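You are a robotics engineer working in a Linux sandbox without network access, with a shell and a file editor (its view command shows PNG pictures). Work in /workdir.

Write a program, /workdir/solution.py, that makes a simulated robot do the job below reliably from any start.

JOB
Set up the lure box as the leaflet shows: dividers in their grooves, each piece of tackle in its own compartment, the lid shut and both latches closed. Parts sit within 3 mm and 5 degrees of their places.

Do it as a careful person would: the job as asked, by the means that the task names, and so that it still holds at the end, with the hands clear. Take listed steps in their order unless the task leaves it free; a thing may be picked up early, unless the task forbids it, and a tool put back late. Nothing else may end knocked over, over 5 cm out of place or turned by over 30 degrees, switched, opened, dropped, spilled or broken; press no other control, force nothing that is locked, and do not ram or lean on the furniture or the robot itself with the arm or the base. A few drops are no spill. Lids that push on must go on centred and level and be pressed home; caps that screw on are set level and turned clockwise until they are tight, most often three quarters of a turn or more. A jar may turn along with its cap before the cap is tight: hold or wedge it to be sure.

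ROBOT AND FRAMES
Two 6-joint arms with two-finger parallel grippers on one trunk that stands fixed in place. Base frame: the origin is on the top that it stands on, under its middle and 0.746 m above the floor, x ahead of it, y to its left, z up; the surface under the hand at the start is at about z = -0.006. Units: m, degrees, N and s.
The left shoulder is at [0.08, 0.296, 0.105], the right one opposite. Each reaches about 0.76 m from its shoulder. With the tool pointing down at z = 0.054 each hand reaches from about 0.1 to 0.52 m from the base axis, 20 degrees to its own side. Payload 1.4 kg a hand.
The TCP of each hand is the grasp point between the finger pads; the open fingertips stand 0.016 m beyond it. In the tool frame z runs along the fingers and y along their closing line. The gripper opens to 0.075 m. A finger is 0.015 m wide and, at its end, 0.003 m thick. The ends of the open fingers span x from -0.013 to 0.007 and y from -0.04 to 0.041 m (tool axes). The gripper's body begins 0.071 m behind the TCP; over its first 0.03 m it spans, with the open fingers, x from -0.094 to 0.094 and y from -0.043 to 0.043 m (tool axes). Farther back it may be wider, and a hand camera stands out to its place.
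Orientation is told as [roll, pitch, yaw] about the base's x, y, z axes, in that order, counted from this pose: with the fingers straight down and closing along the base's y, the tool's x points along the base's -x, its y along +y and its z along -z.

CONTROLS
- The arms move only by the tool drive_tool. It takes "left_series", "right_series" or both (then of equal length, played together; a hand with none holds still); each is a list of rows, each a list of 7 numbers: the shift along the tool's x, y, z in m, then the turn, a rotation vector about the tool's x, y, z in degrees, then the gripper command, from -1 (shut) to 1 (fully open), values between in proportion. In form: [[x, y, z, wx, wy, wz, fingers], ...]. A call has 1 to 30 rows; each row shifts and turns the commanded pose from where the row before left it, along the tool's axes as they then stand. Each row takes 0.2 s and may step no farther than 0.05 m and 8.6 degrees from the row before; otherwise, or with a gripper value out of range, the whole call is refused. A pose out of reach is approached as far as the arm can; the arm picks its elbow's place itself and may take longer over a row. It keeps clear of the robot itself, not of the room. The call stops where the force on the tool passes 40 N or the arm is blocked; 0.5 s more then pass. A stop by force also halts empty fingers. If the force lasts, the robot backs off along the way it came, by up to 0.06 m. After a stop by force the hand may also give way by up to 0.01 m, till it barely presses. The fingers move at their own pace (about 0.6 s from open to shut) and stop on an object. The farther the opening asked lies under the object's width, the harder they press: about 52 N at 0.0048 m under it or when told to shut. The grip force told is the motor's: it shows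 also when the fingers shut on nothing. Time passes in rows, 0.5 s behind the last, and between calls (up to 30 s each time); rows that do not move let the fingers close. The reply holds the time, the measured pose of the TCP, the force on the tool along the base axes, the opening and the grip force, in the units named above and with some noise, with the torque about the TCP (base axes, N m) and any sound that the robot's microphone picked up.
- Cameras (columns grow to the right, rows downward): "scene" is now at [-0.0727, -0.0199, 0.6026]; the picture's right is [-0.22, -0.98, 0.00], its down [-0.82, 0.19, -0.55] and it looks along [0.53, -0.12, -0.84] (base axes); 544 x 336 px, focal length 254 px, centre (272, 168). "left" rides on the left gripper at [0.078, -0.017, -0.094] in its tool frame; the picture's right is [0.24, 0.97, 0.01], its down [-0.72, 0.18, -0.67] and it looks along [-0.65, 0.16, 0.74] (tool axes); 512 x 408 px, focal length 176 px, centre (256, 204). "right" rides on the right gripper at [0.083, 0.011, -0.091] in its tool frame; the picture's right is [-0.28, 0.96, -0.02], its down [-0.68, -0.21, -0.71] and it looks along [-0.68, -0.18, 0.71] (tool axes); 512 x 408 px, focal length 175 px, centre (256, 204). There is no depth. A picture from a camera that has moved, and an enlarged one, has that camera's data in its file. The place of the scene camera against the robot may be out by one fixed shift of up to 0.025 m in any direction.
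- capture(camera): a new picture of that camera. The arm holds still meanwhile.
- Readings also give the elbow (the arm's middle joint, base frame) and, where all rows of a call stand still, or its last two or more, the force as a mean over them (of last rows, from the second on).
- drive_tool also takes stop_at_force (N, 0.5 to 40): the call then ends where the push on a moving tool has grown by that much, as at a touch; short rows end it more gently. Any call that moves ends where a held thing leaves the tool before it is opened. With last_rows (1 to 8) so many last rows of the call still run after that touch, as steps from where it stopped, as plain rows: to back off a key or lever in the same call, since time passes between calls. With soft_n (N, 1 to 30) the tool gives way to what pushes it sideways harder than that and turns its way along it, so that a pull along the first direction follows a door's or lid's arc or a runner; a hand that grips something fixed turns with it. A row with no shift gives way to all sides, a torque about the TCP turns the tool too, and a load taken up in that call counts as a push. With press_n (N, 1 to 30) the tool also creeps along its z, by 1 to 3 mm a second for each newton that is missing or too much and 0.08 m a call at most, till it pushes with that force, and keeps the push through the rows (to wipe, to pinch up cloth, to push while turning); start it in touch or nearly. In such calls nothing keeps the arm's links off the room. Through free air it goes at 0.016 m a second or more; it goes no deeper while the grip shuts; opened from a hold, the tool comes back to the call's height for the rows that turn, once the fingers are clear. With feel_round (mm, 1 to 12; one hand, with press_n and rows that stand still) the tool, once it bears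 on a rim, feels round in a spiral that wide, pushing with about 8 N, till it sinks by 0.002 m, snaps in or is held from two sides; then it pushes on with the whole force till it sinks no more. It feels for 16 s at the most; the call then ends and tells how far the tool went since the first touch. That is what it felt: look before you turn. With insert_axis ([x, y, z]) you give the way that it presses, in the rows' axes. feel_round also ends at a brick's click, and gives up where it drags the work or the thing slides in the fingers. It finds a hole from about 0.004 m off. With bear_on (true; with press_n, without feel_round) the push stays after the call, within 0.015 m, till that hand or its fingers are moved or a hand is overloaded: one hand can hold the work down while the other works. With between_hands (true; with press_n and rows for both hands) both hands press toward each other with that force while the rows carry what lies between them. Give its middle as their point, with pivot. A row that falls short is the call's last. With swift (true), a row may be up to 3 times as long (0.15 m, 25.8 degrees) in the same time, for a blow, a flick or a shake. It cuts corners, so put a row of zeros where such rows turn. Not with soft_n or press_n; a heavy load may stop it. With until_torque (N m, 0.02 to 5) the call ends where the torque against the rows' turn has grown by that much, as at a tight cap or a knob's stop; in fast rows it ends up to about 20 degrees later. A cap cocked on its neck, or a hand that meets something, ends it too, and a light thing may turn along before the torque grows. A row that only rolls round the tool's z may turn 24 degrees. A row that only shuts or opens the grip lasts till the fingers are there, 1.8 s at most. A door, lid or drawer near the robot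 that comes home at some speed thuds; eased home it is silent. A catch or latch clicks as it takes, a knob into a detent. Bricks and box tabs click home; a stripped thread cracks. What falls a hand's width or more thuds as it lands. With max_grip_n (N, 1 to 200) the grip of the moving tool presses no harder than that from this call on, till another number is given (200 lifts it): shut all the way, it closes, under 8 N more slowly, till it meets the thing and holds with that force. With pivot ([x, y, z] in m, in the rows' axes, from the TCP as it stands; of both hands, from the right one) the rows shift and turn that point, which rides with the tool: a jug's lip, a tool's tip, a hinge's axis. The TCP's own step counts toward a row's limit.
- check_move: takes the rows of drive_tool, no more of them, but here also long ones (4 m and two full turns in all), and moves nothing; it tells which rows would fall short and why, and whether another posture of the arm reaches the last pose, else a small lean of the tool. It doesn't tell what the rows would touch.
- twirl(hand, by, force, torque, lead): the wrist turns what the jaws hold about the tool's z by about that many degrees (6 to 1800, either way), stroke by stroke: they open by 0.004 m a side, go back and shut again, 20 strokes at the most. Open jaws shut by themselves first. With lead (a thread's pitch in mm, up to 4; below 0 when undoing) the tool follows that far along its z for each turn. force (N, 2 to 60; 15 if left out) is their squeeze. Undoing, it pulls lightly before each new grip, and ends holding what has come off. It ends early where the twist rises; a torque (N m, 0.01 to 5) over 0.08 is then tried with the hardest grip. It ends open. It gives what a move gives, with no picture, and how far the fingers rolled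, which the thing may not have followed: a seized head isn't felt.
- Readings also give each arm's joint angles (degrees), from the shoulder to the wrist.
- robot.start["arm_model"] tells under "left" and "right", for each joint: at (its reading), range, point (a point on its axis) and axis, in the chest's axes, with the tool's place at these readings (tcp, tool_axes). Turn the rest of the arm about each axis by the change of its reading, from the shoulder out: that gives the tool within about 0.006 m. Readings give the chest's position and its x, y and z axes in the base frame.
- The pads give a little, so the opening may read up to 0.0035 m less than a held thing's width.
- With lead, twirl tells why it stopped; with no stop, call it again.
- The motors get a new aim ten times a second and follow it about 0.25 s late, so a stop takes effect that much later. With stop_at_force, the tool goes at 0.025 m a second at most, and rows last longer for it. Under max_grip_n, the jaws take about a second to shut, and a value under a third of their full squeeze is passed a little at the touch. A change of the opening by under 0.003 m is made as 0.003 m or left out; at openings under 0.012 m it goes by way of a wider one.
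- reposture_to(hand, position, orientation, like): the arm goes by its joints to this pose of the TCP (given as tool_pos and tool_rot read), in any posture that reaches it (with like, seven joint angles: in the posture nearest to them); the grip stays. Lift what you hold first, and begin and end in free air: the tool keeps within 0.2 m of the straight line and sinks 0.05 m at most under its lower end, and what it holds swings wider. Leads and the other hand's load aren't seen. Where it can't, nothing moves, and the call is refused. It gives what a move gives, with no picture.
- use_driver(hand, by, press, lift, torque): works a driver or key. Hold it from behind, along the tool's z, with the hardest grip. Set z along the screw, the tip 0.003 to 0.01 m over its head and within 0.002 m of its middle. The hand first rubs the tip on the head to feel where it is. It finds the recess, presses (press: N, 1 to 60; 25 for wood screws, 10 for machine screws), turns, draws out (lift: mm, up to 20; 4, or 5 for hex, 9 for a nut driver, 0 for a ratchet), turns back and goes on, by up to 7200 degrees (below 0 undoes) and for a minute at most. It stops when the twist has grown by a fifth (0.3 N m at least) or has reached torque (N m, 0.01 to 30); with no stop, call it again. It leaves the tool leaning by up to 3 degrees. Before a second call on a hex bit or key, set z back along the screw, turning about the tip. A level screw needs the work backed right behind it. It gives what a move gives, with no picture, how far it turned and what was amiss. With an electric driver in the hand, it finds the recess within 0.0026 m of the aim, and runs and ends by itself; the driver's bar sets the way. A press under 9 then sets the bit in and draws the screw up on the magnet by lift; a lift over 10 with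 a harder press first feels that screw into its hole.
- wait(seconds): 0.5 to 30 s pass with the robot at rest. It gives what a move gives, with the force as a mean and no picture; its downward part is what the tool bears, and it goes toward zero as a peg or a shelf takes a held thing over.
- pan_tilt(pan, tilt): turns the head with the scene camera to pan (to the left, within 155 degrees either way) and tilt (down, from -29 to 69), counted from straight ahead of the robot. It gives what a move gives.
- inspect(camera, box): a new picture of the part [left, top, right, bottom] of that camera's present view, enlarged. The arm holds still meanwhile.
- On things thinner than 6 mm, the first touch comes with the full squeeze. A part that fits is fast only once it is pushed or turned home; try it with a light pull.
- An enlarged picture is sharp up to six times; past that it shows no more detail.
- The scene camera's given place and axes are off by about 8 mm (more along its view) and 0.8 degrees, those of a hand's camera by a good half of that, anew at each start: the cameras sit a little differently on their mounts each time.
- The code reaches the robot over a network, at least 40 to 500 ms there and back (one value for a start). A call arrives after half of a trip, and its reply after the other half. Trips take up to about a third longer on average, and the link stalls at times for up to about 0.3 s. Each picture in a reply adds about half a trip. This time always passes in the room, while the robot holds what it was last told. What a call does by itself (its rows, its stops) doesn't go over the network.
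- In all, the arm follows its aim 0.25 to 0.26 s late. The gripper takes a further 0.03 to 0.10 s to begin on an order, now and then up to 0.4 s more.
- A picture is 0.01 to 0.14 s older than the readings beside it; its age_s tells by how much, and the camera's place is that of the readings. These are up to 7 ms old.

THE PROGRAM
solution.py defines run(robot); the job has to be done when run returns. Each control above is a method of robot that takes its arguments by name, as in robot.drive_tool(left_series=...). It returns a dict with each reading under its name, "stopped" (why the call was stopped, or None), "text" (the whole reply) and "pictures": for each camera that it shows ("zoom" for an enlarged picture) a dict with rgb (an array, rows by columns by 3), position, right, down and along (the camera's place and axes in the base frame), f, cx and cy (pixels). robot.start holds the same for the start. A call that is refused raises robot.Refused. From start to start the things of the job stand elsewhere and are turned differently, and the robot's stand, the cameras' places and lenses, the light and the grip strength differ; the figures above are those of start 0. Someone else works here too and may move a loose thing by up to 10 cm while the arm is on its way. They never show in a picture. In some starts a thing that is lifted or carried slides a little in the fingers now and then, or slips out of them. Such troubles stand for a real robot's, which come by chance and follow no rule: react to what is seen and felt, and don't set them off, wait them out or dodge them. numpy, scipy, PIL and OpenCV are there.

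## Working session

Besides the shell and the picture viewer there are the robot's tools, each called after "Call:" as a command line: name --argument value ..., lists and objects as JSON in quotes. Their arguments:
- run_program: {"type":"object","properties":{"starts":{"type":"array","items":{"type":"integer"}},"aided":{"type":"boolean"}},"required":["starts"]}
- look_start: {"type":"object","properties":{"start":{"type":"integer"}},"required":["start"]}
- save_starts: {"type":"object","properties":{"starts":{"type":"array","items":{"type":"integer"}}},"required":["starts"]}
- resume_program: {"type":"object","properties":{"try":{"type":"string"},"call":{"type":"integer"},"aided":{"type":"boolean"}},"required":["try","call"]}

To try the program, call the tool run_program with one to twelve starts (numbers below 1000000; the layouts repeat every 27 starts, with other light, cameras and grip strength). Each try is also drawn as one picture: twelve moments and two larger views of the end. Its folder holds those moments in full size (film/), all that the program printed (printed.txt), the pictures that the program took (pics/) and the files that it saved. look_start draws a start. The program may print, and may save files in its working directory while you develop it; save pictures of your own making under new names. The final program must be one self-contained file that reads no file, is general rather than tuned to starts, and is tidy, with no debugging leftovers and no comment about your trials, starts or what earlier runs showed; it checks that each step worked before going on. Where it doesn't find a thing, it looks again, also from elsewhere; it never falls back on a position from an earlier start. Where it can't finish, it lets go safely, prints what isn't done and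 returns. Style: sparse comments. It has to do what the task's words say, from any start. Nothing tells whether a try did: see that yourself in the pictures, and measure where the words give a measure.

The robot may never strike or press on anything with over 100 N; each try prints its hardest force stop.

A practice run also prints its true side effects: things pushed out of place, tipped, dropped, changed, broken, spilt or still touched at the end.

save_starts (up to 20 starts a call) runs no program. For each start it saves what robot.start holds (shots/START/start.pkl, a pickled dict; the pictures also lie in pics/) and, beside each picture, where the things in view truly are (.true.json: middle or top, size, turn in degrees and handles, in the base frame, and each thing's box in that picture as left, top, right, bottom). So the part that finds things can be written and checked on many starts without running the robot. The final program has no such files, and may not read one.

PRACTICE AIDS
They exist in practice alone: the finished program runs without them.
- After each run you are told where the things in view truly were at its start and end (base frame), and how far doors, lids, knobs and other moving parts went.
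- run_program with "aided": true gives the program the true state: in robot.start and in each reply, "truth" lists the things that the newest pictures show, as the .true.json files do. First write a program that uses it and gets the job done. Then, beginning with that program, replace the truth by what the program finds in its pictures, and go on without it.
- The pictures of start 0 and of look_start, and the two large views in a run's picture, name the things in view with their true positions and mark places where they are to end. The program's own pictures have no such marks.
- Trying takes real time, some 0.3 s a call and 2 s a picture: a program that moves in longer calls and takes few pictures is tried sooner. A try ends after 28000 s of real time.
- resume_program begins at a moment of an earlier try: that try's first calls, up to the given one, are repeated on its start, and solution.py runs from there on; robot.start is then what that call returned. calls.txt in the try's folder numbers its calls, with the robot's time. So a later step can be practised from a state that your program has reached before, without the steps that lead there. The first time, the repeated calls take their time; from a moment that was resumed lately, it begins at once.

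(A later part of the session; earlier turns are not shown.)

Call:
run_program --starts '[216,217,218,219,221,223,225,228,229]' --aided true

```text
start 216: the program ran to its end; ended at 768 s after 402 calls; force stops 0; side effects: none; picture: runs/038_start216/film.png
truly, at the start (base frame, m): lure box middle [0.359, -0.044, 0.021], turned 4.0 degrees; divider middle [0.463, -0.333, 0.024], turned -30.0 degrees; divider middle [0.492, -0.35, 0.024], turned -30.0 degrees; divider middle [0.522, -0.367, 0.024], turned -30.0 degrees; divider middle [0.551, -0.384, 0.024], turned -30.0 degrees; divider middle [0.581, -0.401, 0.024], turned -30.0 degrees; divider middle [0.621, -0.397, 0.024], turned -29.0 degrees; round bobber middle [0.33, -0.441, 0.016], turned -35.0 degrees; split shot tub middle [0.531, -0.217, 0.013], turned -176.0 degrees; round bobber middle [0.707, -0.245, 0.016], turned 85.0 degrees; swivel tub middle [0.627, -0.259, 0.013], turned 138.0 degrees; leader spool middle [0.226, -0.245, 0.008], turned -155.0 degrees; small crankbait middle [0.168, 0.064, 0.008], turned -3.0 degrees; small crankbait middle [0.096, 0.1, 0.008], turned -145.0 degrees; small crankbait middle [0.101, -0.046, 0.008], turned 1.0 degrees; lure box lid middle [0.347, 0.103, 0.11], turned to 130.0 degrees (shut 0.0, open 130.0)
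truly, at the end (base frame, m): lure box middle [0.356, -0.043, 0.021], turned 4.0 degrees; round bobber middle [0.284, 0.279, 0.016], turned 130.0 degrees; swivel tub middle [0.627, -0.259, 0.013], turned 138.0 degrees; leader spool middle [0.226, -0.245, 0.008], turned -155.0 degrees; small crankbait middle [0.168, 0.064, 0.008], turned -3.0 degrees; small crankbait middle [0.096, 0.1, 0.008], turned -145.0 degrees; small crankbait middle [0.101, -0.046, 0.008], turned 1.0 degrees; lure box lid middle [0.345, 0.103, 0.11], turned to 130.0 degrees (shut 0.0, open 130.0); slotted block middle [-0.061, 0.155, 0.008], turned -65.0 degrees; diving lip middle [-0.068, 0.098, 0.017], turned -32.0 degrees; right lure box latch middle [0.439, -0.139, 0.027], turned to 70.0 degrees (shut 0.0, open 70.0)
truly, parts that move: lure box lid turns from 0 (shut) to 130 (open) degrees: 130 at the start, 130 to 130 on the way, 130 at the end; left lure box latch turns from 0 (shut) to 70 (open) degrees: 70 at the start, 70 to 70 on the way, 70 at the end; right lure box latch turns from 0 (shut) to 70 (open) degrees: 70 at the start, 70 to 70 on the way, 70 at the end
Could not stow the yellow bobber: there is no free way for the right arm.
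Not done: stow the yellow bobber; stow the swivel tub; stow the leader spool; stow the orange crankbait; stow the blue crankbait; stow the white crankbait; put the box back; put the divider block back; check the tackle; shut the lid; close the left latch; close the right latch.
Could not move the hands clear: there is no free way for the right arm.
END 1058 181 328

start 217: the program ran to its end; ended at 554 s after 188 calls; force stops 0; side effects: none; picture: runs/038_start217/film.png
truly, at the start (base frame, m): lure box middle [0.31, -0.555, 0.013], turned -171.0 degrees; divider middle [0.153, -0.711, 0.016], turned -74.0 degrees; divider middle [0.163, -0.744, 0.016], turned -74.0 degrees; divider middle [0.173, -0.776, 0.016], turned -74.0 degrees; divider middle [0.182, -0.809, 0.016], turned -74.0 degrees; divider middle [0.192, -0.842, 0.016], turned -74.0 degrees; divider middle [0.201, -0.874, 0.016], turned -74.0 degrees; split shot tub middle [0.316, -0.265, 0.004], turned -166.0 degrees; round bobber middle [0.352, -0.796, 0.007], turned -85.0 degrees; swivel tub middle [0.279, -1.003, 0.004], turned -94.0 degrees; leader spool middle [0.494, -0.92, -0.001], turned 117.0 degrees; small crankbait middle [0.484, -0.382, -0.001], turned 179.0 degrees; small crankbait middle [0.519, -0.442, -0.001], turned -169.0 degrees; small crankbait middle [0.576, -0.309, -0.001], turned -82.0 degrees; left lure box latch middle [0.369, -0.443, 0.019], turned to 70.0 degrees (shut 0.0, open 70.0); diving lip middle [0.305, -0.119, 0.016], turned -84.0 degrees
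truly, at the end (base frame, m): lure box middle [0.31, -0.555, 0.013], turned -171.0 degrees; divider middle [0.391, -0.503, 0.014], turned 9.0 degrees; divider middle [0.163, -0.744, 0.016], turned -74.0 degrees; divider middle [0.173, -0.776, 0.016], turned -74.0 degrees; divider middle [0.182, -0.809, 0.016], turned -74.0 degrees; divider middle [0.192, -0.842, 0.016], turned -74.0 degrees; divider middle [0.201, -0.874, 0.016], turned -74.0 degrees; split shot tub middle [0.316, -0.265, 0.004], turned -166.0 degrees; swivel tub middle [0.279, -1.003, 0.004], turned -94.0 degrees; small crankbait middle [0.484, -0.382, -0.001], turned 179.0 degrees; small crankbait middle [0.519, -0.442, -0.001], turned -169.0 degrees; small crankbait middle [0.576, -0.309, -0.001], turned -82.0 degrees; lure lower shell middle [0.226, 0.24, 0.015], turned -84.0 degrees; leaflet middle [0.637, 0.285, 0.134], turned -84.0 degrees
truly, parts that move: left lure box latch turns from 0 (shut) to 70 (open) degrees: 70 at the start, 70 to 70 on the way, 70 at the end; right lure box latch turns from 0 (shut) to 70 (open) degrees: 70 at the start, 70 to 70 on the way, 70 at the end; lure box lid turns from 0 (shut) to 130 (open) degrees: 130 at the start, 130 to 130 on the way, 130 at the end
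Could not fit divider 2: the divider is out of reach.
Not done: fit divider 2; fit divider 3; fit divider 4; fit divider 5; fit divider 6; check the dividers; stow the red bobber; stow the split shot tub; stow the yellow bobber; stow the swivel tub; stow the leader spool; stow the orange crankbait; stow the blue crankbait; stow the white crankbait; put the box back; put the divider block back; check the tackle; shut the lid; close the left latch; close the right latch.
END 817 389 422

start 218: the program ran to its end; ended at 1064 s after 730 calls; force stops 0; side effects: none; picture: runs/038_start218/film.png
truly, at the start (base frame, m): lure box middle [0.319, -0.143, 0.014], turned -44.0 degrees; divider middle [0.421, -0.301, 0.017], turned -38.0 degrees; divider middle [0.448, -0.322, 0.017], turned -38.0 degrees; divider middle [0.475, -0.343, 0.017], turned -38.0 degrees; divider middle [0.501, -0.364, 0.017], turned -38.0 degrees; divider middle [0.528, -0.385, 0.017], turned -38.0 degrees; divider middle [0.554, -0.407, 0.017], turned -38.0 degrees; round bobber middle [0.327, -0.357, 0.009], turned 179.0 degrees; split shot tub middle [0.249, -0.25, 0.006], turned 87.0 degrees; round bobber middle [0.416, -0.532, 0.009], turned 133.0 degrees; swivel tub middle [0.114, -0.057, 0.006], turned -123.0 degrees; leader spool middle [0.53, -0.562, 0.001], turned -38.0 degrees; small crankbait middle [0.324, 0.048, 0.001], turned 139.0 degrees; small crankbait middle [0.14, 0.081, 0.001], turned -143.0 degrees; small crankbait middle [0.202, -0.329, 0.001], turned 24.0 degrees; right lure box latch middle [0.301, -0.268, 0.02], turned to 70.0 degrees (shut 0.0, open 70.0)
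truly, at the end (base frame, m): lure box middle [0.32, -0.141, 0.014], turned -45.0 degrees; divider middle [0.261, -0.138, 0.015], turned -45.0 degrees; divider middle [0.293, -0.169, 0.015], turned -45.0 degrees; divider middle [0.23, -0.106, 0.015], turned -45.0 degrees; divider middle [0.324, -0.199, 0.015], turned -45.0 degrees; divider middle [0.32, -0.078, 0.015], turned -45.0 degrees; divider middle [0.383, -0.14, 0.015], turned -45.0 degrees; round bobber middle [0.214, -0.092, 0.013], turned -45.0 degrees; split shot tub middle [0.246, -0.121, 0.01], turned 72.0 degrees; round bobber middle [0.276, -0.153, 0.013], turned 89.0 degrees; swivel tub middle [0.306, -0.184, 0.01], turned 163.0 degrees; leader spool middle [0.354, -0.232, 0.005], turned 10.0 degrees; small crankbait middle [0.288, -0.049, 0.005], turned -44.0 degrees; small crankbait middle [0.353, -0.113, 0.005], turned -44.0 degrees; small crankbait middle [0.413, -0.173, 0.005], turned -45.0 degrees
truly, parts that move: right lure box latch turns from 0 (shut) to 70 (open) degrees: 70 at the start, -0 to 70 on the way, -0 at the end; lure box lid turns from 0 (shut) to 130 (open) degrees: 130 at the start, 87.8 to 130 on the way, 87.8 at the end; left lure box latch turns from 0 (shut) to 70 (open) degrees: 70 at the start, -0 to 70 on the way, -0 at the end
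END 1266 83 277

start 219: the program ran to its end; ended at 883 s after 592 calls; force stops 0; side effects: none; picture: runs/038_start219/film.png
truly, at the start (base frame, m): lure box middle [0.283, -0.231, 0.019], turned -51.0 degrees; divider middle [0.448, -0.416, 0.022], turned -81.0 degrees; divider middle [0.453, -0.449, 0.022], turned -81.0 degrees; divider middle [0.458, -0.483, 0.022], turned -81.0 degrees; divider middle [0.464, -0.516, 0.022], turned -81.0 degrees; divider middle [0.469, -0.55, 0.022], turned -81.0 degrees; divider middle [0.474, -0.584, 0.022], turned -81.0 degrees; round bobber middle [0.392, -0.639, 0.013], turned -142.0 degrees; split shot tub middle [0.552, -0.3, 0.01], turned -69.0 degrees; round bobber middle [0.341, -0.504, 0.013], turned 103.0 degrees; swivel tub middle [0.536, -0.37, 0.01], turned -95.0 degrees; leader spool middle [0.205, -0.414, 0.005], turned -63.0 degrees; small crankbait middle [0.207, 0.116, 0.005], turned 14.0 degrees; small crankbait middle [-0.014, -0.222, 0.005], turned 146.0 degrees; small crankbait middle [0.097, -0.08, 0.005], turned -163.0 degrees; right lure box latch middle [0.25, -0.354, 0.024], turned to 70.0 degrees (shut 0.0, open 70.0)
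truly, at the end (base frame, m): lure box middle [0.283, -0.231, 0.019], turned -51.0 degrees; divider middle [0.198, -0.186, 0.02], turned -51.0 degrees; divider middle [0.226, -0.22, 0.02], turned -51.0 degrees; divider middle [0.254, -0.254, 0.02], turned -51.0 degrees; divider middle [0.281, -0.289, 0.02], turned -51.0 degrees; divider middle [0.291, -0.168, 0.02], turned -51.0 degrees; divider middle [0.346, -0.237, 0.02], turned -51.0 degrees; round bobber middle [0.184, -0.17, 0.017], turned -25.0 degrees; split shot tub middle [0.213, -0.203, 0.014], turned -120.0 degrees; round bobber middle [0.239, -0.236, 0.017], turned 52.0 degrees; swivel tub middle [0.266, -0.272, 0.014], turned -146.0 degrees; leader spool middle [0.309, -0.324, 0.009], turned -40.0 degrees; small crankbait middle [0.262, -0.136, 0.009], turned -52.0 degrees; small crankbait middle [0.323, -0.206, 0.011], turned 132.0 degrees; small crankbait middle [0.097, -0.08, 0.005], turned -163.0 degrees
truly, parts that move: right lure box latch turns from 0 (shut) to 70 (open) degrees: 70 at the start, 70 to 70 on the way, 70 at the end; lure box lid turns from 0 (shut) to 130 (open) degrees: 130 at the start, 130 to 130 on the way, 130 at the end; left lure box latch turns from 0 (shut) to 70 (open) degrees: 70 at the start, 70 to 70 on the way, 70 at the end
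Could not stow the blue crankbait: the blue crankbait is not where it was.
Not done: stow the blue crankbait; stow the white crankbait; put the box back; put the divider block back; check the tackle; shut the lid; close the left latch; close the right latch.
END 1042 75 325

start 221: the program ran to its end; ended at 920 s after 368 calls; force stops 0; side effects: none; picture: runs/038_start221/film.png
truly, at the start (base frame, m): lure box middle [0.278, 0.109, 0.014], turned 99.0 degrees; divider middle [0.441, -0.135, 0.017], turned -4.0 degrees; divider middle [0.475, -0.137, 0.017], turned -4.0 degrees; divider middle [0.509, -0.14, 0.017], turned -4.0 degrees; divider middle [0.542, -0.142, 0.017], turned -4.0 degrees; divider middle [0.576, -0.145, 0.017], turned -4.0 degrees; divider middle [0.61, -0.148, 0.017], turned -4.0 degrees; round bobber middle [0.717, -0.149, 0.008], turned -128.0 degrees; split shot tub middle [0.428, -0.041, 0.005], turned 84.0 degrees; round bobber middle [0.219, -0.198, 0.008], turned 117.0 degrees; swivel tub middle [0.117, -0.18, 0.005], turned -101.0 degrees; leader spool middle [0.37, -0.236, 0.0], turned 12.0 degrees; small crankbait middle [0.006, 0.134, 0.0], turned -82.0 degrees; small crankbait middle [0.293, -0.129, 0.0], turned -16.0 degrees; small crankbait middle [0.105, -0.105, 0.0], turned 99.0 degrees; right lure box latch middle [0.368, 0.199, 0.02], turned to 70.0 degrees (shut 0.0, open 70.0)
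truly, at the end (base frame, m): lure box middle [0.277, 0.109, 0.014], turned 99.0 degrees; divider middle [0.329, 0.028, 0.015], turned -81.0 degrees; divider middle [0.321, 0.071, 0.015], turned -81.0 degrees; divider middle [0.315, 0.115, 0.015], turned -81.0 degrees; divider middle [0.239, 0.058, 0.015], turned -81.0 degrees; divider middle [0.475, -0.073, 0.017], turned 55.0 degrees; divider middle [0.308, 0.159, 0.015], turned 99.0 degrees; round bobber middle [0.717, -0.149, 0.008], turned -128.0 degrees; split shot tub middle [0.438, -0.356, 0.005], turned -51.0 degrees; round bobber middle [0.219, -0.198, 0.008], turned 117.0 degrees; swivel tub middle [0.117, -0.18, 0.005], turned -101.0 degrees; leader spool middle [0.37, -0.236, 0.0], turned 12.0 degrees; small crankbait middle [0.006, 0.134, 0.0], turned -82.0 degrees; small crankbait middle [0.293, -0.129, 0.0], turned -16.0 degrees; small crankbait middle [0.105, -0.105, 0.0], turned 99.0 degrees; right lure box latch middle [0.367, 0.199, 0.02], turned to 70.0 degrees (shut 0.0, open 70.0)
truly, parts that move: right lure box latch turns from 0 (shut) to 70 (open) degrees: 70 at the start, 70 to 70 on the way, 70 at the end; lure box lid turns from 0 (shut) to 130 (open) degrees: 130 at the start, 130 to 130 on the way, 130 at the end; left lure box latch turns from 0 (shut) to 70 (open) degrees: 70 at the start, 70 to 70 on the way, 70 at the end
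Could not fit divider 6: the divider is out of reach.
Not done: fit divider 6; check the dividers; stow the red bobber; stow the split shot tub; stow the yellow bobber; stow the swivel tub; stow the leader spool; stow the orange crankbait; stow the blue crankbait; stow the white crankbait; put the box back; put the divider block back; check the tackle; shut the lid; close the left latch; close the right latch.
END 1245 336 346

start 223: the program ran to its end; ended at 1407 s after 745 calls; force stops 0; side effects: none; picture: runs/038_start223/film.png
truly, at the start (base frame, m): lure box middle [0.346, -0.062, 0.016], turned -42.0 degrees; divider middle [0.43, -0.313, 0.019], turned -39.0 degrees; divider middle [0.456, -0.334, 0.019], turned -39.0 degrees; divider middle [0.483, -0.356, 0.019], turned -39.0 degrees; divider middle [0.509, -0.377, 0.019], turned -39.0 degrees; divider middle [0.536, -0.399, 0.019], turned -39.0 degrees; divider middle [0.562, -0.42, 0.019], turned -39.0 degrees; round bobber middle [0.495, -0.186, 0.011], turned -95.0 degrees; split shot tub middle [0.304, -0.251, 0.008], turned -120.0 degrees; round bobber middle [0.625, -0.296, 0.011], turned -123.0 degrees; swivel tub middle [0.611, -0.167, 0.008], turned -134.0 degrees; leader spool middle [0.03, -0.158, 0.003], turned 153.0 degrees; small crankbait middle [0.199, -0.117, 0.003], turned 140.0 degrees; small crankbait middle [0.155, 0.089, 0.003], turned -100.0 degrees; small crankbait middle [0.343, 0.179, 0.003], turned 163.0 degrees; right lure box latch middle [0.333, -0.188, 0.022], turned to 70.0 degrees (shut 0.0, open 70.0)
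truly, at the end (base frame, m): lure box middle [0.345, -0.062, 0.016], turned -42.0 degrees; divider middle [0.254, -0.032, 0.017], turned -42.0 degrees; divider middle [0.319, -0.09, 0.017], turned -42.0 degrees; divider middle [0.287, -0.061, 0.017], turned -42.0 degrees; divider middle [0.352, -0.12, 0.017], turned -42.0 degrees; divider middle [0.342, 0.001, 0.017], turned -42.0 degrees; divider middle [0.408, -0.058, 0.017], turned -42.0 degrees; round bobber middle [0.237, -0.016, 0.015], turned -138.0 degrees; split shot tub middle [0.27, -0.046, 0.012], turned -161.0 degrees; round bobber middle [0.302, -0.075, 0.015], turned -165.0 degrees; swivel tub middle [0.336, -0.106, 0.012], turned -176.0 degrees; leader spool middle [0.387, -0.148, 0.007], turned 127.0 degrees; small crankbait middle [0.309, 0.029, 0.007], turned -41.0 degrees; small crankbait middle [0.374, -0.03, 0.007], turned -42.0 degrees; small crankbait middle [0.438, -0.088, 0.007], turned -41.0 degrees
truly, parts that move: right lure box latch turns from 0 (shut) to 70 (open) degrees: 70 at the start, -0 to 70 on the way, -0 at the end; lure box lid turns from 0 (shut) to 130 (open) degrees: 130 at the start, 84.8 to 130 on the way, 84.8 at the end; left lure box latch turns from 0 (shut) to 70 (open) degrees: 70 at the start, -0 to 70 on the way, -0 at the end
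END 1534 95 328

start 225: the program ran to its end; ended at 1667 s after 1033 calls; force stops 0; side effects: none; picture: runs/038_start225/film.png
truly, at the start (base frame, m): lure box middle [0.311, -0.098, 0.015], turned -50.0 degrees; divider middle [0.492, -0.238, 0.018], turned -40.0 degrees; divider middle [0.518, -0.259, 0.018], turned -40.0 degrees; divider middle [0.531, -0.293, 0.018], turned -40.0 degrees; divider middle [0.57, -0.303, 0.018], turned -40.0 degrees; divider middle [0.596, -0.325, 0.018], turned -40.0 degrees; divider middle [0.622, -0.347, 0.018], turned -40.0 degrees; round bobber middle [0.428, -0.007, 0.01], turned 4.0 degrees; split shot tub middle [0.437, -0.375, 0.007], turned 59.0 degrees; round bobber middle [0.629, -0.214, 0.01], turned -62.0 degrees; swivel tub middle [0.328, -0.34, 0.007], turned 132.0 degrees; leader spool middle [0.19, 0.146, 0.002], turned -86.0 degrees; small crankbait middle [0.043, -0.134, 0.002], turned -10.0 degrees; small crankbait middle [0.199, -0.171, 0.002], turned 152.0 degrees; small crankbait middle [0.031, 0.138, 0.002], turned -93.0 degrees; lure box lid middle [0.423, -0.004, 0.104], turned to 130.0 degrees (shut 0.0, open 130.0)
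truly, at the end (base frame, m): lure box middle [0.31, -0.094, 0.015], turned -51.0 degrees; divider middle [0.224, -0.05, 0.016], turned -51.0 degrees; divider middle [0.252, -0.084, 0.016], turned -51.0 degrees; divider middle [0.279, -0.119, 0.016], turned -51.0 degrees; divider middle [0.307, -0.153, 0.016], turned -51.0 degrees; divider middle [0.317, -0.032, 0.016], turned -51.0 degrees; divider middle [0.372, -0.101, 0.016], turned -51.0 degrees; round bobber middle [0.209, -0.034, 0.014], turned 44.0 degrees; split shot tub middle [0.238, -0.066, 0.011], turned -170.0 degrees; round bobber middle [0.265, -0.104, 0.014], turned 24.0 degrees; swivel tub middle [0.294, -0.136, 0.011], turned 82.0 degrees; leader spool middle [0.336, -0.187, 0.006], turned -33.0 degrees; small crankbait middle [0.29, 0.0, 0.006], turned -51.0 degrees; small crankbait middle [0.343, -0.068, 0.006], turned -48.0 degrees; small crankbait middle [0.399, -0.136, 0.006], turned -52.0 degrees
truly, parts that move: lure box lid turns from 0 (shut) to 130 (open) degrees: 130 at the start, 92.8 to 130 on the way, 92.8 at the end; right lure box latch turns from 0 (shut) to 70 (open) degrees: 70 at the start, -0 to 70 on the way, -0 at the end; left lure box latch turns from 0 (shut) to 70 (open) degrees: 70 at the start, -0 to 70 on the way, -0 at the end
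END 1932 141 336

start 228: the program ran to its end; ended at 1490 s after 848 calls; force stops 0; side effects: none; picture: runs/038_start228/film.png
truly, at the start (base frame, m): lure box middle [0.278, 0.016, 0.02], turned -15.0 degrees; divider middle [0.434, -0.163, 0.023], turned 5.0 degrees; divider middle [0.467, -0.16, 0.023], turned 5.0 degrees; divider middle [0.501, -0.157, 0.023], turned 5.0 degrees; divider middle [0.535, -0.154, 0.023], turned 5.0 degrees; divider middle [0.569, -0.151, 0.023], turned 5.0 degrees; divider middle [0.603, -0.148, 0.023], turned 5.0 degrees; round bobber middle [0.502, -0.324, 0.015], turned 70.0 degrees; split shot tub middle [0.458, -0.297, 0.012], turned 46.0 degrees; round bobber middle [0.72, -0.185, 0.015], turned -35.0 degrees; swivel tub middle [0.141, 0.171, 0.012], turned 91.0 degrees; leader spool middle [0.344, -0.204, 0.007], turned -130.0 degrees; small crankbait middle [0.279, -0.199, 0.007], turned -121.0 degrees; small crankbait middle [-0.024, 0.106, 0.007], turned 157.0 degrees; small crankbait middle [0.102, -0.14, 0.007], turned 11.0 degrees; lure box lid middle [0.315, 0.158, 0.109], turned to 130.0 degrees (shut 0.0, open 130.0)
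truly, at the end (base frame, m): lure box middle [0.276, 0.018, 0.02], turned -15.0 degrees; divider middle [0.181, 0.003, 0.021], turned 165.0 degrees; divider middle [0.223, -0.008, 0.021], turned 165.0 degrees; divider middle [0.266, -0.019, 0.021], turned 165.0 degrees; divider middle [0.308, -0.031, 0.021], turned -15.0 degrees; divider middle [0.245, 0.072, 0.021], turned -15.0 degrees; divider middle [0.33, 0.05, 0.021], turned -15.0 degrees; round bobber middle [0.159, 0.008, 0.019], turned -124.0 degrees; split shot tub middle [0.202, -0.003, 0.016], turned 5.0 degrees; round bobber middle [0.246, -0.014, 0.019], turned 159.0 degrees; swivel tub middle [0.287, -0.026, 0.016], turned 16.0 degrees; leader spool middle [0.351, -0.041, 0.011], turned -55.0 degrees; small crankbait middle [0.202, 0.081, 0.011], turned -14.0 degrees; small crankbait middle [0.287, 0.059, 0.011], turned -14.0 degrees; small crankbait middle [0.371, 0.036, 0.011], turned -16.0 degrees; lure box lid middle [0.276, 0.02, 0.045], turned to -0.0 degrees (shut 0.0, open 130.0)
truly, parts that move: lure box lid turns from 0 (shut) to 130 (open) degrees: 130 at the start, -0 to 130 on the way, -0 at the end; left lure box latch turns from 0 (shut) to 70 (open) degrees: 70 at the start, -0 to 70 on the way, -0 at the end; right lure box latch turns from 0 (shut) to 70 (open) degrees: 70 at the start, -0 to 70 on the way, -0 at the end
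END 1607 105 326

start 229: the program ran to its end; ended at 1430 s after 955 calls; force stops 0; side effects: none; picture: runs/038_start229/film.png
truly, at the start (base frame, m): lure box middle [0.283, -0.579, 0.018], turned -93.0 degrees; divider middle [0.07, -0.755, 0.021], turned -113.0 degrees; divider middle [0.056, -0.786, 0.021], turned -113.0 degrees; divider middle [0.043, -0.817, 0.021], turned -113.0 degrees; divider middle [0.029, -0.848, 0.021], turned -113.0 degrees; divider middle [0.016, -0.88, 0.021], turned -113.0 degrees; divider middle [0.002, -0.911, 0.021], turned -113.0 degrees; round bobber middle [0.411, -0.738, 0.012], turned -3.0 degrees; split shot tub middle [0.333, -0.807, 0.009], turned 66.0 degrees; round bobber middle [0.166, -0.743, 0.012], turned 80.0 degrees; leader spool middle [0.229, -0.808, 0.004], turned -5.0 degrees; small crankbait middle [0.307, -0.39, 0.004], turned -166.0 degrees; small crankbait middle [0.102, -0.489, 0.004], turned 41.0 degrees; small crankbait middle [0.225, -0.251, 0.004], turned 117.0 degrees; lure lower shell middle [0.268, 0.277, 0.02], turned -96.0 degrees; treble hook middle [0.291, 0.459, 0.004], turned -102.0 degrees
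truly, at the end (base frame, m): lure box middle [0.285, -0.582, 0.018], turned -92.0 degrees; divider middle [0.249, -0.493, 0.019], turned 88.0 degrees; divider middle [0.248, -0.537, 0.019], turned 88.0 degrees; divider middle [0.332, -0.539, 0.019], turned -92.0 degrees; divider middle [0.329, -0.628, 0.019], turned -92.0 degrees; round bobber middle [0.249, -0.471, 0.016], turned -78.0 degrees; split shot tub middle [0.249, -0.515, 0.013], turned 34.0 degrees; small crankbait middle [0.331, -0.497, 0.008], turned -92.0 degrees; small crankbait middle [0.328, -0.583, 0.008], turned -91.0 degrees; lure lower shell middle [0.268, 0.277, 0.02], turned -96.0 degrees; treble hook middle [0.291, 0.459, 0.004], turned -102.0 degrees; lead weight middle [0.314, 0.082, 0.007], turned -96.0 degrees; lead weight middle [0.339, 0.075, 0.007], turned -64.0 degrees; leaflet middle [0.68, 0.237, 0.138], turned -96.0 degrees; brass rattle middle [0.267, 0.081, 0.007], turned -96.0 degrees; treble hook middle [0.296, 0.517, 0.004], turned -97.0 degrees
truly, parts that move: left lure box latch turns from 0 (shut) to 70 (open) degrees: 70 at the start, -0 to 70 on the way, -0 at the end; lure box lid turns from 0 (shut) to 130 (open) degrees: 130 at the start, -0 to 130 on the way, -0 at the end; right lure box latch turns from 0 (shut) to 70 (open) degrees: 70 at the start, -0 to 70 on the way, -0 at the end
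END 1672 137 385
```

```bash
cd /workdir/dev; wc -l p*.py; python3 st.py 038
```

```text
   175 p0_core.py
   109 p1_body.py
   102 p2_see.py
   152 p3_lines.py
   438 p4_rig.py
   209 p5_find.py
    88 p5_match.py
   369 p6_scene.py
   236 p7_plan.py
   685 p8_job.py
    22 p9_run.py
    38 probe2.py
  2623 total
216 399 | d5@178 SLIDE:rack  | yb@380 T:e is no free way for right arm T: does not come down onto table many T:e is no free way for right arm++++++++ FAILED: | hc@399 T:e is no free way for right arm+++++++++++ FAILED:
217 185 | d2@119 NO: T:divider is out of reach NO: T:divider is out of reach NO: T:divider is out of reach many NO: T:divider is out of reach NO: T:divider is out of reach NO: T:divider is out of reach NO: T:divider is out of reach NO: T:divider is out of reach NO: T:divider is out of reach NO: T:divider is out of reach NO: T:divider is out of reach NO: T:divider is out of reach FAILED:
218 727 | d2@79 T:divider is not where it was | sl@622 H:thud | ll@692 H:click+
219 589 | rb@250 T:red bobber is not where it was | bc@489 T: crankbait is not where it was+ many T: crankbait is not where it was++++++++ FAILED:
221 365 | d4@142 SLIDE:rack ++ | d6@299 NO: T:divider is out of reach NO: T:divider is out of reach NO: T:divider is out of reach many NO: T:divider is out of reach NO: T:divider is out of reach NO: T:divider is out of reach NO: T:divider is out of reach NO: T:divider is out of reach NO: T:divider is out of reach NO: T:divider is out of reach NO: T:divider is out of reach NO: T:divider is out of reach FAILED:
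223 742 | st@396 T:swivel tub is not where it was | sl@688 H:thud | ll@710 H:click+
225 1030 | rb@383 SLIDE:box 0 | yb@576 T:low bobber is not where it was+ many | bc@774 T: crankbait is not where it was | wc@826 T:ot get hold of white crankbait | bb@896 SLIDE:box 1 T:ingers did not get hold of box SLIDE:box 1 T:ingers did not get hold of box SLIDE:box 1 T:ingers did not get hold of box SLIDE:box 1 | sl@972 H:thud | ll@1000 H:click+
228 845 | d5@172 SLIDE:rack  | st@333 STOPPED:anded pose is now measured one LOST: T: shot tub slipped from fingers | st@487 T:did not get hold of swivel tub | bb@737 SLIDE:rack  | sl@787 H:thud | ll@813 H:click+
229 952 | d1@104 T:divider is not where it was | d4@191 SLIDE:rack ++ | rb@341 SLIDE:box 7 T:ingers did not get hold of box SLIDE:box 7 T:did not get hold of red bobber many+ | bc@720 T: crankbait is not where it was | bb@818 SLIDE:box 1 | bb@834 SLIDE:rack  | ct@889 many | sl@899 H:thud | ll@923 H:click+
```

```bash
cd /workdir/dev; cat p0_core.py p1_body.py
```

```text
"""Stocks the lure box as its leaflet shows, then shuts the lid and both latches."""
import copy
import itertools
import re
from collections import namedtuple

import cv2
import numpy as np
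from scipy import ndimage
from scipy.spatial import ConvexHull
from scipy.spatial.transform import Rotation

rad, deg, norm = np.radians, np.degrees, np.linalg.norm
UP = np.array([0.0, 0.0, 1.0])
DOWN = np.diag([-1.0, 1.0, -1.0])


# ---------------------------------------------------------------- geometry

def rot(v):
    return cv2.Rodrigues(np.asarray(v, float))[0]


def rotvec(R):
    return Rotation.from_matrix(R).as_rotvec()


def rx(a):
    return rot([rad(a), 0, 0])


def ry(a):
    return rot([0, rad(a), 0])


def rz(a):
    return rot([0, 0, rad(a)])


def unit(v):
    v = np.asarray(v, float)
    return v / (norm(v, axis=-1, keepdims=True) + 1e-12)


def wrap(a, period=360.0):
    return (a + period / 2) % period - period / 2


def pose(p=(0, 0, 0), R=None):
    T = np.eye(4)
    T[:3, 3] = p
    if R is not None:
        T[:3, :3] = R
    return T


def inv(T):
    return pose(-T[:3, :3].T @ T[:3, 3], T[:3, :3].T)


def apply(T, p):
    return np.asarray(p, float) @ T[:3, :3].T + T[:3, 3]


def shifted(T, d):
    return pose(T[:3, 3] + d, T[:3, :3])


def nudged(T, x):
    """T shifted by x[:3] and turned about its own origin by x[3:], both in the outer axes."""
    return pose(T[:3, 3] + x[:3], rot(x[3:6]) @ T[:3, :3])


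def gap(A, B):
    """The nudge that takes A to B."""
    return np.r_[B[:3, 3] - A[:3, 3], rotvec(B[:3, :3] @ A[:3, :3].T)]


def between(A, B, n):
    return [nudged(A, gap(A, B) * s) for s in np.linspace(0, 1, n)]


def apart(A, B):
    """The distance between two poses, with a turn counted as its way at 5 cm from the axis."""
    return norm(gap(A, B) * [1, 1, 1, 0.05, 0.05, 0.05])


def yaw_of(T):
    return deg(np.arctan2(T[1, 0], T[0, 0]))


# ---------------------------------------------------------------- kinematics

ARM_BASE = {'left': np.array([0.06, 0.3, 0.105]), 'right': np.array([0.06, -0.3, 0.105])}
SHOULDER, UPPER, FORE, FORE_BEND, WRIST = 0.02, 0.26403, 0.25225, 13.75, 0.074
FLANGE = np.array([0.044, 0.0, 0.1663])
Q_LOW = np.array([-148.0, -88, 2, -88, -88, -118])
Q_HIGH = np.array([148.0, 118, 175, 88, 88, 118])


def chain(side, q):
    """The tool's pose, and a point on each joint's axis with that axis."""
    Z = rz(q[0])
    out, across = Z[:, 0], Z[:, 1]

    def link(a):
        return np.sin(rad(a)) * out + np.cos(rad(a)) * UP

    shoulder = ARM_BASE[side] + SHOULDER * out
    elbow = shoulder + UPPER * link(q[1])
    wrist = elbow + FORE * link(q[1] + q[2] - FORE_BEND)
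    knuckle = wrist + WRIST * link(q[1] + q[2] + q[3])
    R4 = Z @ ry(q[1] + q[2] + q[3])
    R = R4 @ rx(q[4]) @ rz(q[5])
    points = np.array([ARM_BASE[side], shoulder, elbow, wrist, knuckle, knuckle])
    axes = np.array([UP, across, across, across, R4[:, 0], R[:, 2]])
    return pose(knuckle + R @ FLANGE, R), points, axes


def fk(side, q):
    return chain(side, q)[0]


def ik(side, T):
    """Joint angles for a tool pose, or None where the arm is too short."""
    R = T[:3, :3]
    k = T[:3, 3] - R @ FLANGE - ARM_BASE[side]
    q0 = deg(np.arctan2(k[1], k[0]))
    L = rz(-q0) @ R
    pitch = deg(np.arctan2(L[0, 2], L[2, 2])) % 360
    M = ry(-pitch) @ L
    r = np.hypot(k[0], k[1]) - SHOULDER - WRIST * np.sin(rad(pitch))
    h = k[2] - WRIST * np.cos(rad(pitch))
    c = (r * r + h * h - UPPER ** 2 - FORE ** 2) / (2 * UPPER * FORE)
    if abs(c) > 1:
        return None
    bend = np.arccos(c)
    q1 = deg(np.arctan2(r, h) - np.arctan2(FORE * np.sin(bend), UPPER + FORE * c))
    q2 = deg(bend) + FORE_BEND
    return np.array([q0, q1, q2, pitch - q1 - q2, deg(np.arctan2(-M[1, 2], M[2, 2])),
                     deg(np.arctan2(-M[0, 1], M[0, 0]))])


def read_pose(reply, side):
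    a = reply[side + '_tool_rot']
    return pose(reply[side + '_tool_pos'], rz(a[2]) @ ry(a[1]) @ rx(a[0]) @ DOWN)


def jacobian(side, q):
    """The tool's nudge for a degree of each joint."""
    T, points, axes = chain(side, q)
    return rad(np.vstack([np.cross(axes, T[:3, 3] - points).T, axes.T]))


def joints_near(side, q, T, doubt):
    """Joint angles within about doubt of q that fit the tool's reading T."""
    weight = 1 / np.array([0.0001] * 3 + [0.001] * 3)
    J = jacobian(side, q) * weight[:, None]
    return q + np.linalg.solve(J.T @ J + np.eye(6) / doubt ** 2, J.T @ (weight * gap(fk(side, q), T)))


def read_joints(reply, side):
    q = np.array(reply[side + '_joint angles'])[[0, 1, 3, 4, 5, 6]] - [0, 0, 0, 0, 90, 0]
    if side == 'left':
        q *= [-1, 1, 1, 1, -1, -1]
    return joints_near(side, q, read_pose(reply, side), 0.04)


def weight_torques(side, q):
    T, points, axes = chain(side, q)
    middles = np.vstack([(points[1:4] + points[2:5]) / 2, points[4], apply(T, [-0.04, 0, -0.1])])
    weights = 9.81 * np.array([1.2, 1.0, 0.45, 0.4, 0.8]) * (np.arange(1, 6) >= np.arange(6)[:, None])
    lever = weights @ middles - weights.sum(1)[:, None] * points
    return lever[:, 0] * axes[:, 1] - lever[:, 1] * axes[:, 0]


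# ---------------------------------------------------------------- solids: blocks, and balls (x, y, z, radius)

def beads(a, b, n):
    return np.linspace(np.array(a, float), np.array(b, float), n)


def moved(T, balls):
    return np.c_[apply(T, balls[:, :3]), balls[:, 3]]


def block(T, lo, hi, rounding=0.0):
    """The span from lo to hi in the frame T; its upright edges may be rounded."""
    lo, hi = np.array(lo, float), np.array(hi, float)
    return T @ pose((lo + hi) / 2), (hi - lo) / 2, rounding


def drum(T, radius, bottom, top):
    return block(T, [-radius, -radius, bottom], [radius, radius, top], radius)


def around(balls):
    """A block that holds these balls."""
    middle = balls[:, :3].mean(0)
    axes = np.linalg.svd(balls[:, :3] - middle)[2].T
    local = (balls[:, :3] - middle) @ axes
    return block(pose(middle, axes), (local - balls[:, 3:]).min(0), (local + balls[:, 3:]).max(0))


def corners(b):
    return apply(b[0], b[1] * np.array([[i, j, k] for i in (-1, 1) for j in (-1, 1) for k in (-1, 1)]))


class Solids:
    def __init__(self, blocks):
        self.blocks = list(blocks)
        self.T, self.half, self.rounding = (np.array([b[k] for b in blocks]) for k in range(3))

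    def distances(self, P, pick=slice(None)):
        T, half, r = self.T[pick], self.half[pick], self.rounding[pick, None]
        d = np.abs((P[None] - T[:, None, :3, 3]) @ T[:, :3, :3]) - half[:, None]
        x, y, z = d[..., 0] + r, d[..., 1] + r, d[..., 2]
        flat = np.hypot(np.maximum(x, 0), np.maximum(y, 0)) + np.minimum(np.maximum(x, y), 0) - r
        return np.hypot(np.maximum(flat, 0), np.maximum(z, 0)) + np.minimum(np.maximum(flat, z), 0)

    def clearance(self, balls, most=0.05):
        """The least distance to any of the balls, counted up to most."""
        middle = balls[:, :3].mean(0)
        size = (norm(balls[:, :3] - middle, axis=1) + balls[:, 3]).max()
        near = self.distances(middle[None])[:, 0] < size + most
        return min(most, (self.distances(balls[:, :3], near) - balls[:, 3]).min()) if near.any() else most


# ---------------------------------------------------------------- the robot's body

OPEN, TIP = 0.075, 0.0163


def finger_balls():
    """One finger, its pad in the plane y = 0: a triangle that thickens towards the hand."""
    z, back, front, thick = np.array([[-60, -50, -40, -20, -10, 0, 16], [-94, -66, -50, -33, -27, -20, -5],
                                      [12.5, 11.7, 11, 9.4, 8.7, 8, 6], [23, 22, 18, 10.5, 6.5, 4.3, 2.4]]) / 1000
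    rows = []
    for h in np.array([15, 11, 7, 3, -1, -5, -10, -15, -21, -28, -37, -48]) / 1000:
        r = np.interp(h, z, thick) / 2
        rows.append(beads([np.interp(h, z, back) + r, r, h, r], [np.interp(h, z, front) - r, r, h, r], 3 + int(h < 5)))
    return np.vstack(rows)


FINGER = finger_balls()
HEEL = beads([-0.088, 0.012, -0.069, 0.012], [0.002, 0.012, -0.069, 0.012], 6)
PALM = np.array([[x, y, -0.086, 0.018] for x in (-0.081, -0.056, -0.032, -0.007) for y in (-0.029, 0, 0.029)])
BARREL = beads([-0.044, 0, -0.115, 0.032], [-0.044, 0, -0.19, 0.032], 4)
STALK = {side: np.vstack([beads([0, 0, -0.125, 0.012], [0.09, y, -0.107, 0.012], 5), [0.09, y, -0.105, 0.026]])
         for side, y in (('left', -0.016), ('right', 0.016))}
MAST = [drum(pose(), 0.053, -0.02, 0.04), drum(pose(), 0.042, 0, 0.095), drum(pose([0, 0, 0.08], ry(-19.5)), 0.02, 0, 0.48)]
FRAME = MAST + [block(pose(p * [1, 1, 0]), [-0.042, -0.107, -0.02], [0.039, 0.107, 0.009]) for p in ARM_BASE.values()] + [
    drum(pose(p * [1, 1, 0]), 0.04, 0, 0.13) for p in ARM_BASE.values()]


def hand_parts(side, width):
    finger, heel, flip = FINGER + [0, width / 2, 0, 0], HEEL + [0, width / 2, 0, 0], [1, -1, 1, 1]
    return [finger, finger * flip, heel, heel * flip, PALM, BARREL, STALK[side]]


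def link_parts(side, q, stand):
    """The tool's pose, and the wrist, forearm and upper arm."""
    T, (_, shoulder, elbow, wrist, knuckle, _), axes = chain(side, q)
    crook = elbow + 0.06 * rot(rad(FORE_BEND - 90) * axes[1]) @ unit(wrist - elbow)
    joint = np.array([[*wrist, 0.045], [*knuckle, 0.04], [*(knuckle - 0.06 * axes[4]), 0.042]])
    parts = [joint, beads([*crook, 0.05], [*wrist, 0.036], 7), beads([*shoulder, 0.042], [*elbow, 0.048], 7)]
    return stand @ T, [moved(stand, part) for part in parts]


GUARDED = np.vstack([beads([-3, 32, -3, 16], [-84, 49, -65, 16], 5), beads([-2, 52, -58, 13], [-52, 51, -70, 13], 4)])
GUARDED = np.vstack([GUARDED, GUARDED * [1, -1, 1, 1], beads([-27, -4, -130, 15], [85, 18, -112, 15], 5)]) / 1000
RODS = np.array([[0, 0, 0, 0, 0, 32, 52], [14, 0, 75, -178, 0, 530, 20], [62, 223, 31, 62, 377, 31, 41], [60, 300, 0, 60, 300, 110, 46],
                 [62, -223, 31, 62, -377, 31, 41], [60, -300, 0, 60, -300, 110, 46]]) / 1000


def guard_gap(side, q):
    """How far a joint command is from being refused because the robot would meet itself. The fingers count as open."""
    T, (wrist, forearm, upper) = link_parts(side, q, pose())
    balls = np.vstack([np.c_[np.vstack([forearm, wrist])[:, :3], [0.043] * 8 + [0.049, 0.039]],
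                       moved(T, GUARDED * [1, 1 if side == 'right' else -1, 1, 1])])
    rods = np.vstack([[*upper[0, :3], *upper[-1, :3], 0.046], RODS])[:, None]
    P, d = balls[:, :3] - rods[..., :3], rods[..., 3:6] - rods[..., :3]
    gaps = norm(P - np.clip((P * d).sum(2) / (d * d).sum(2), 0, 1)[..., None] * d, axis=2) - balls[:, 3] - rods[..., 6]
    return min(gaps[0, len(forearm):].min(), gaps[1:].min())
```

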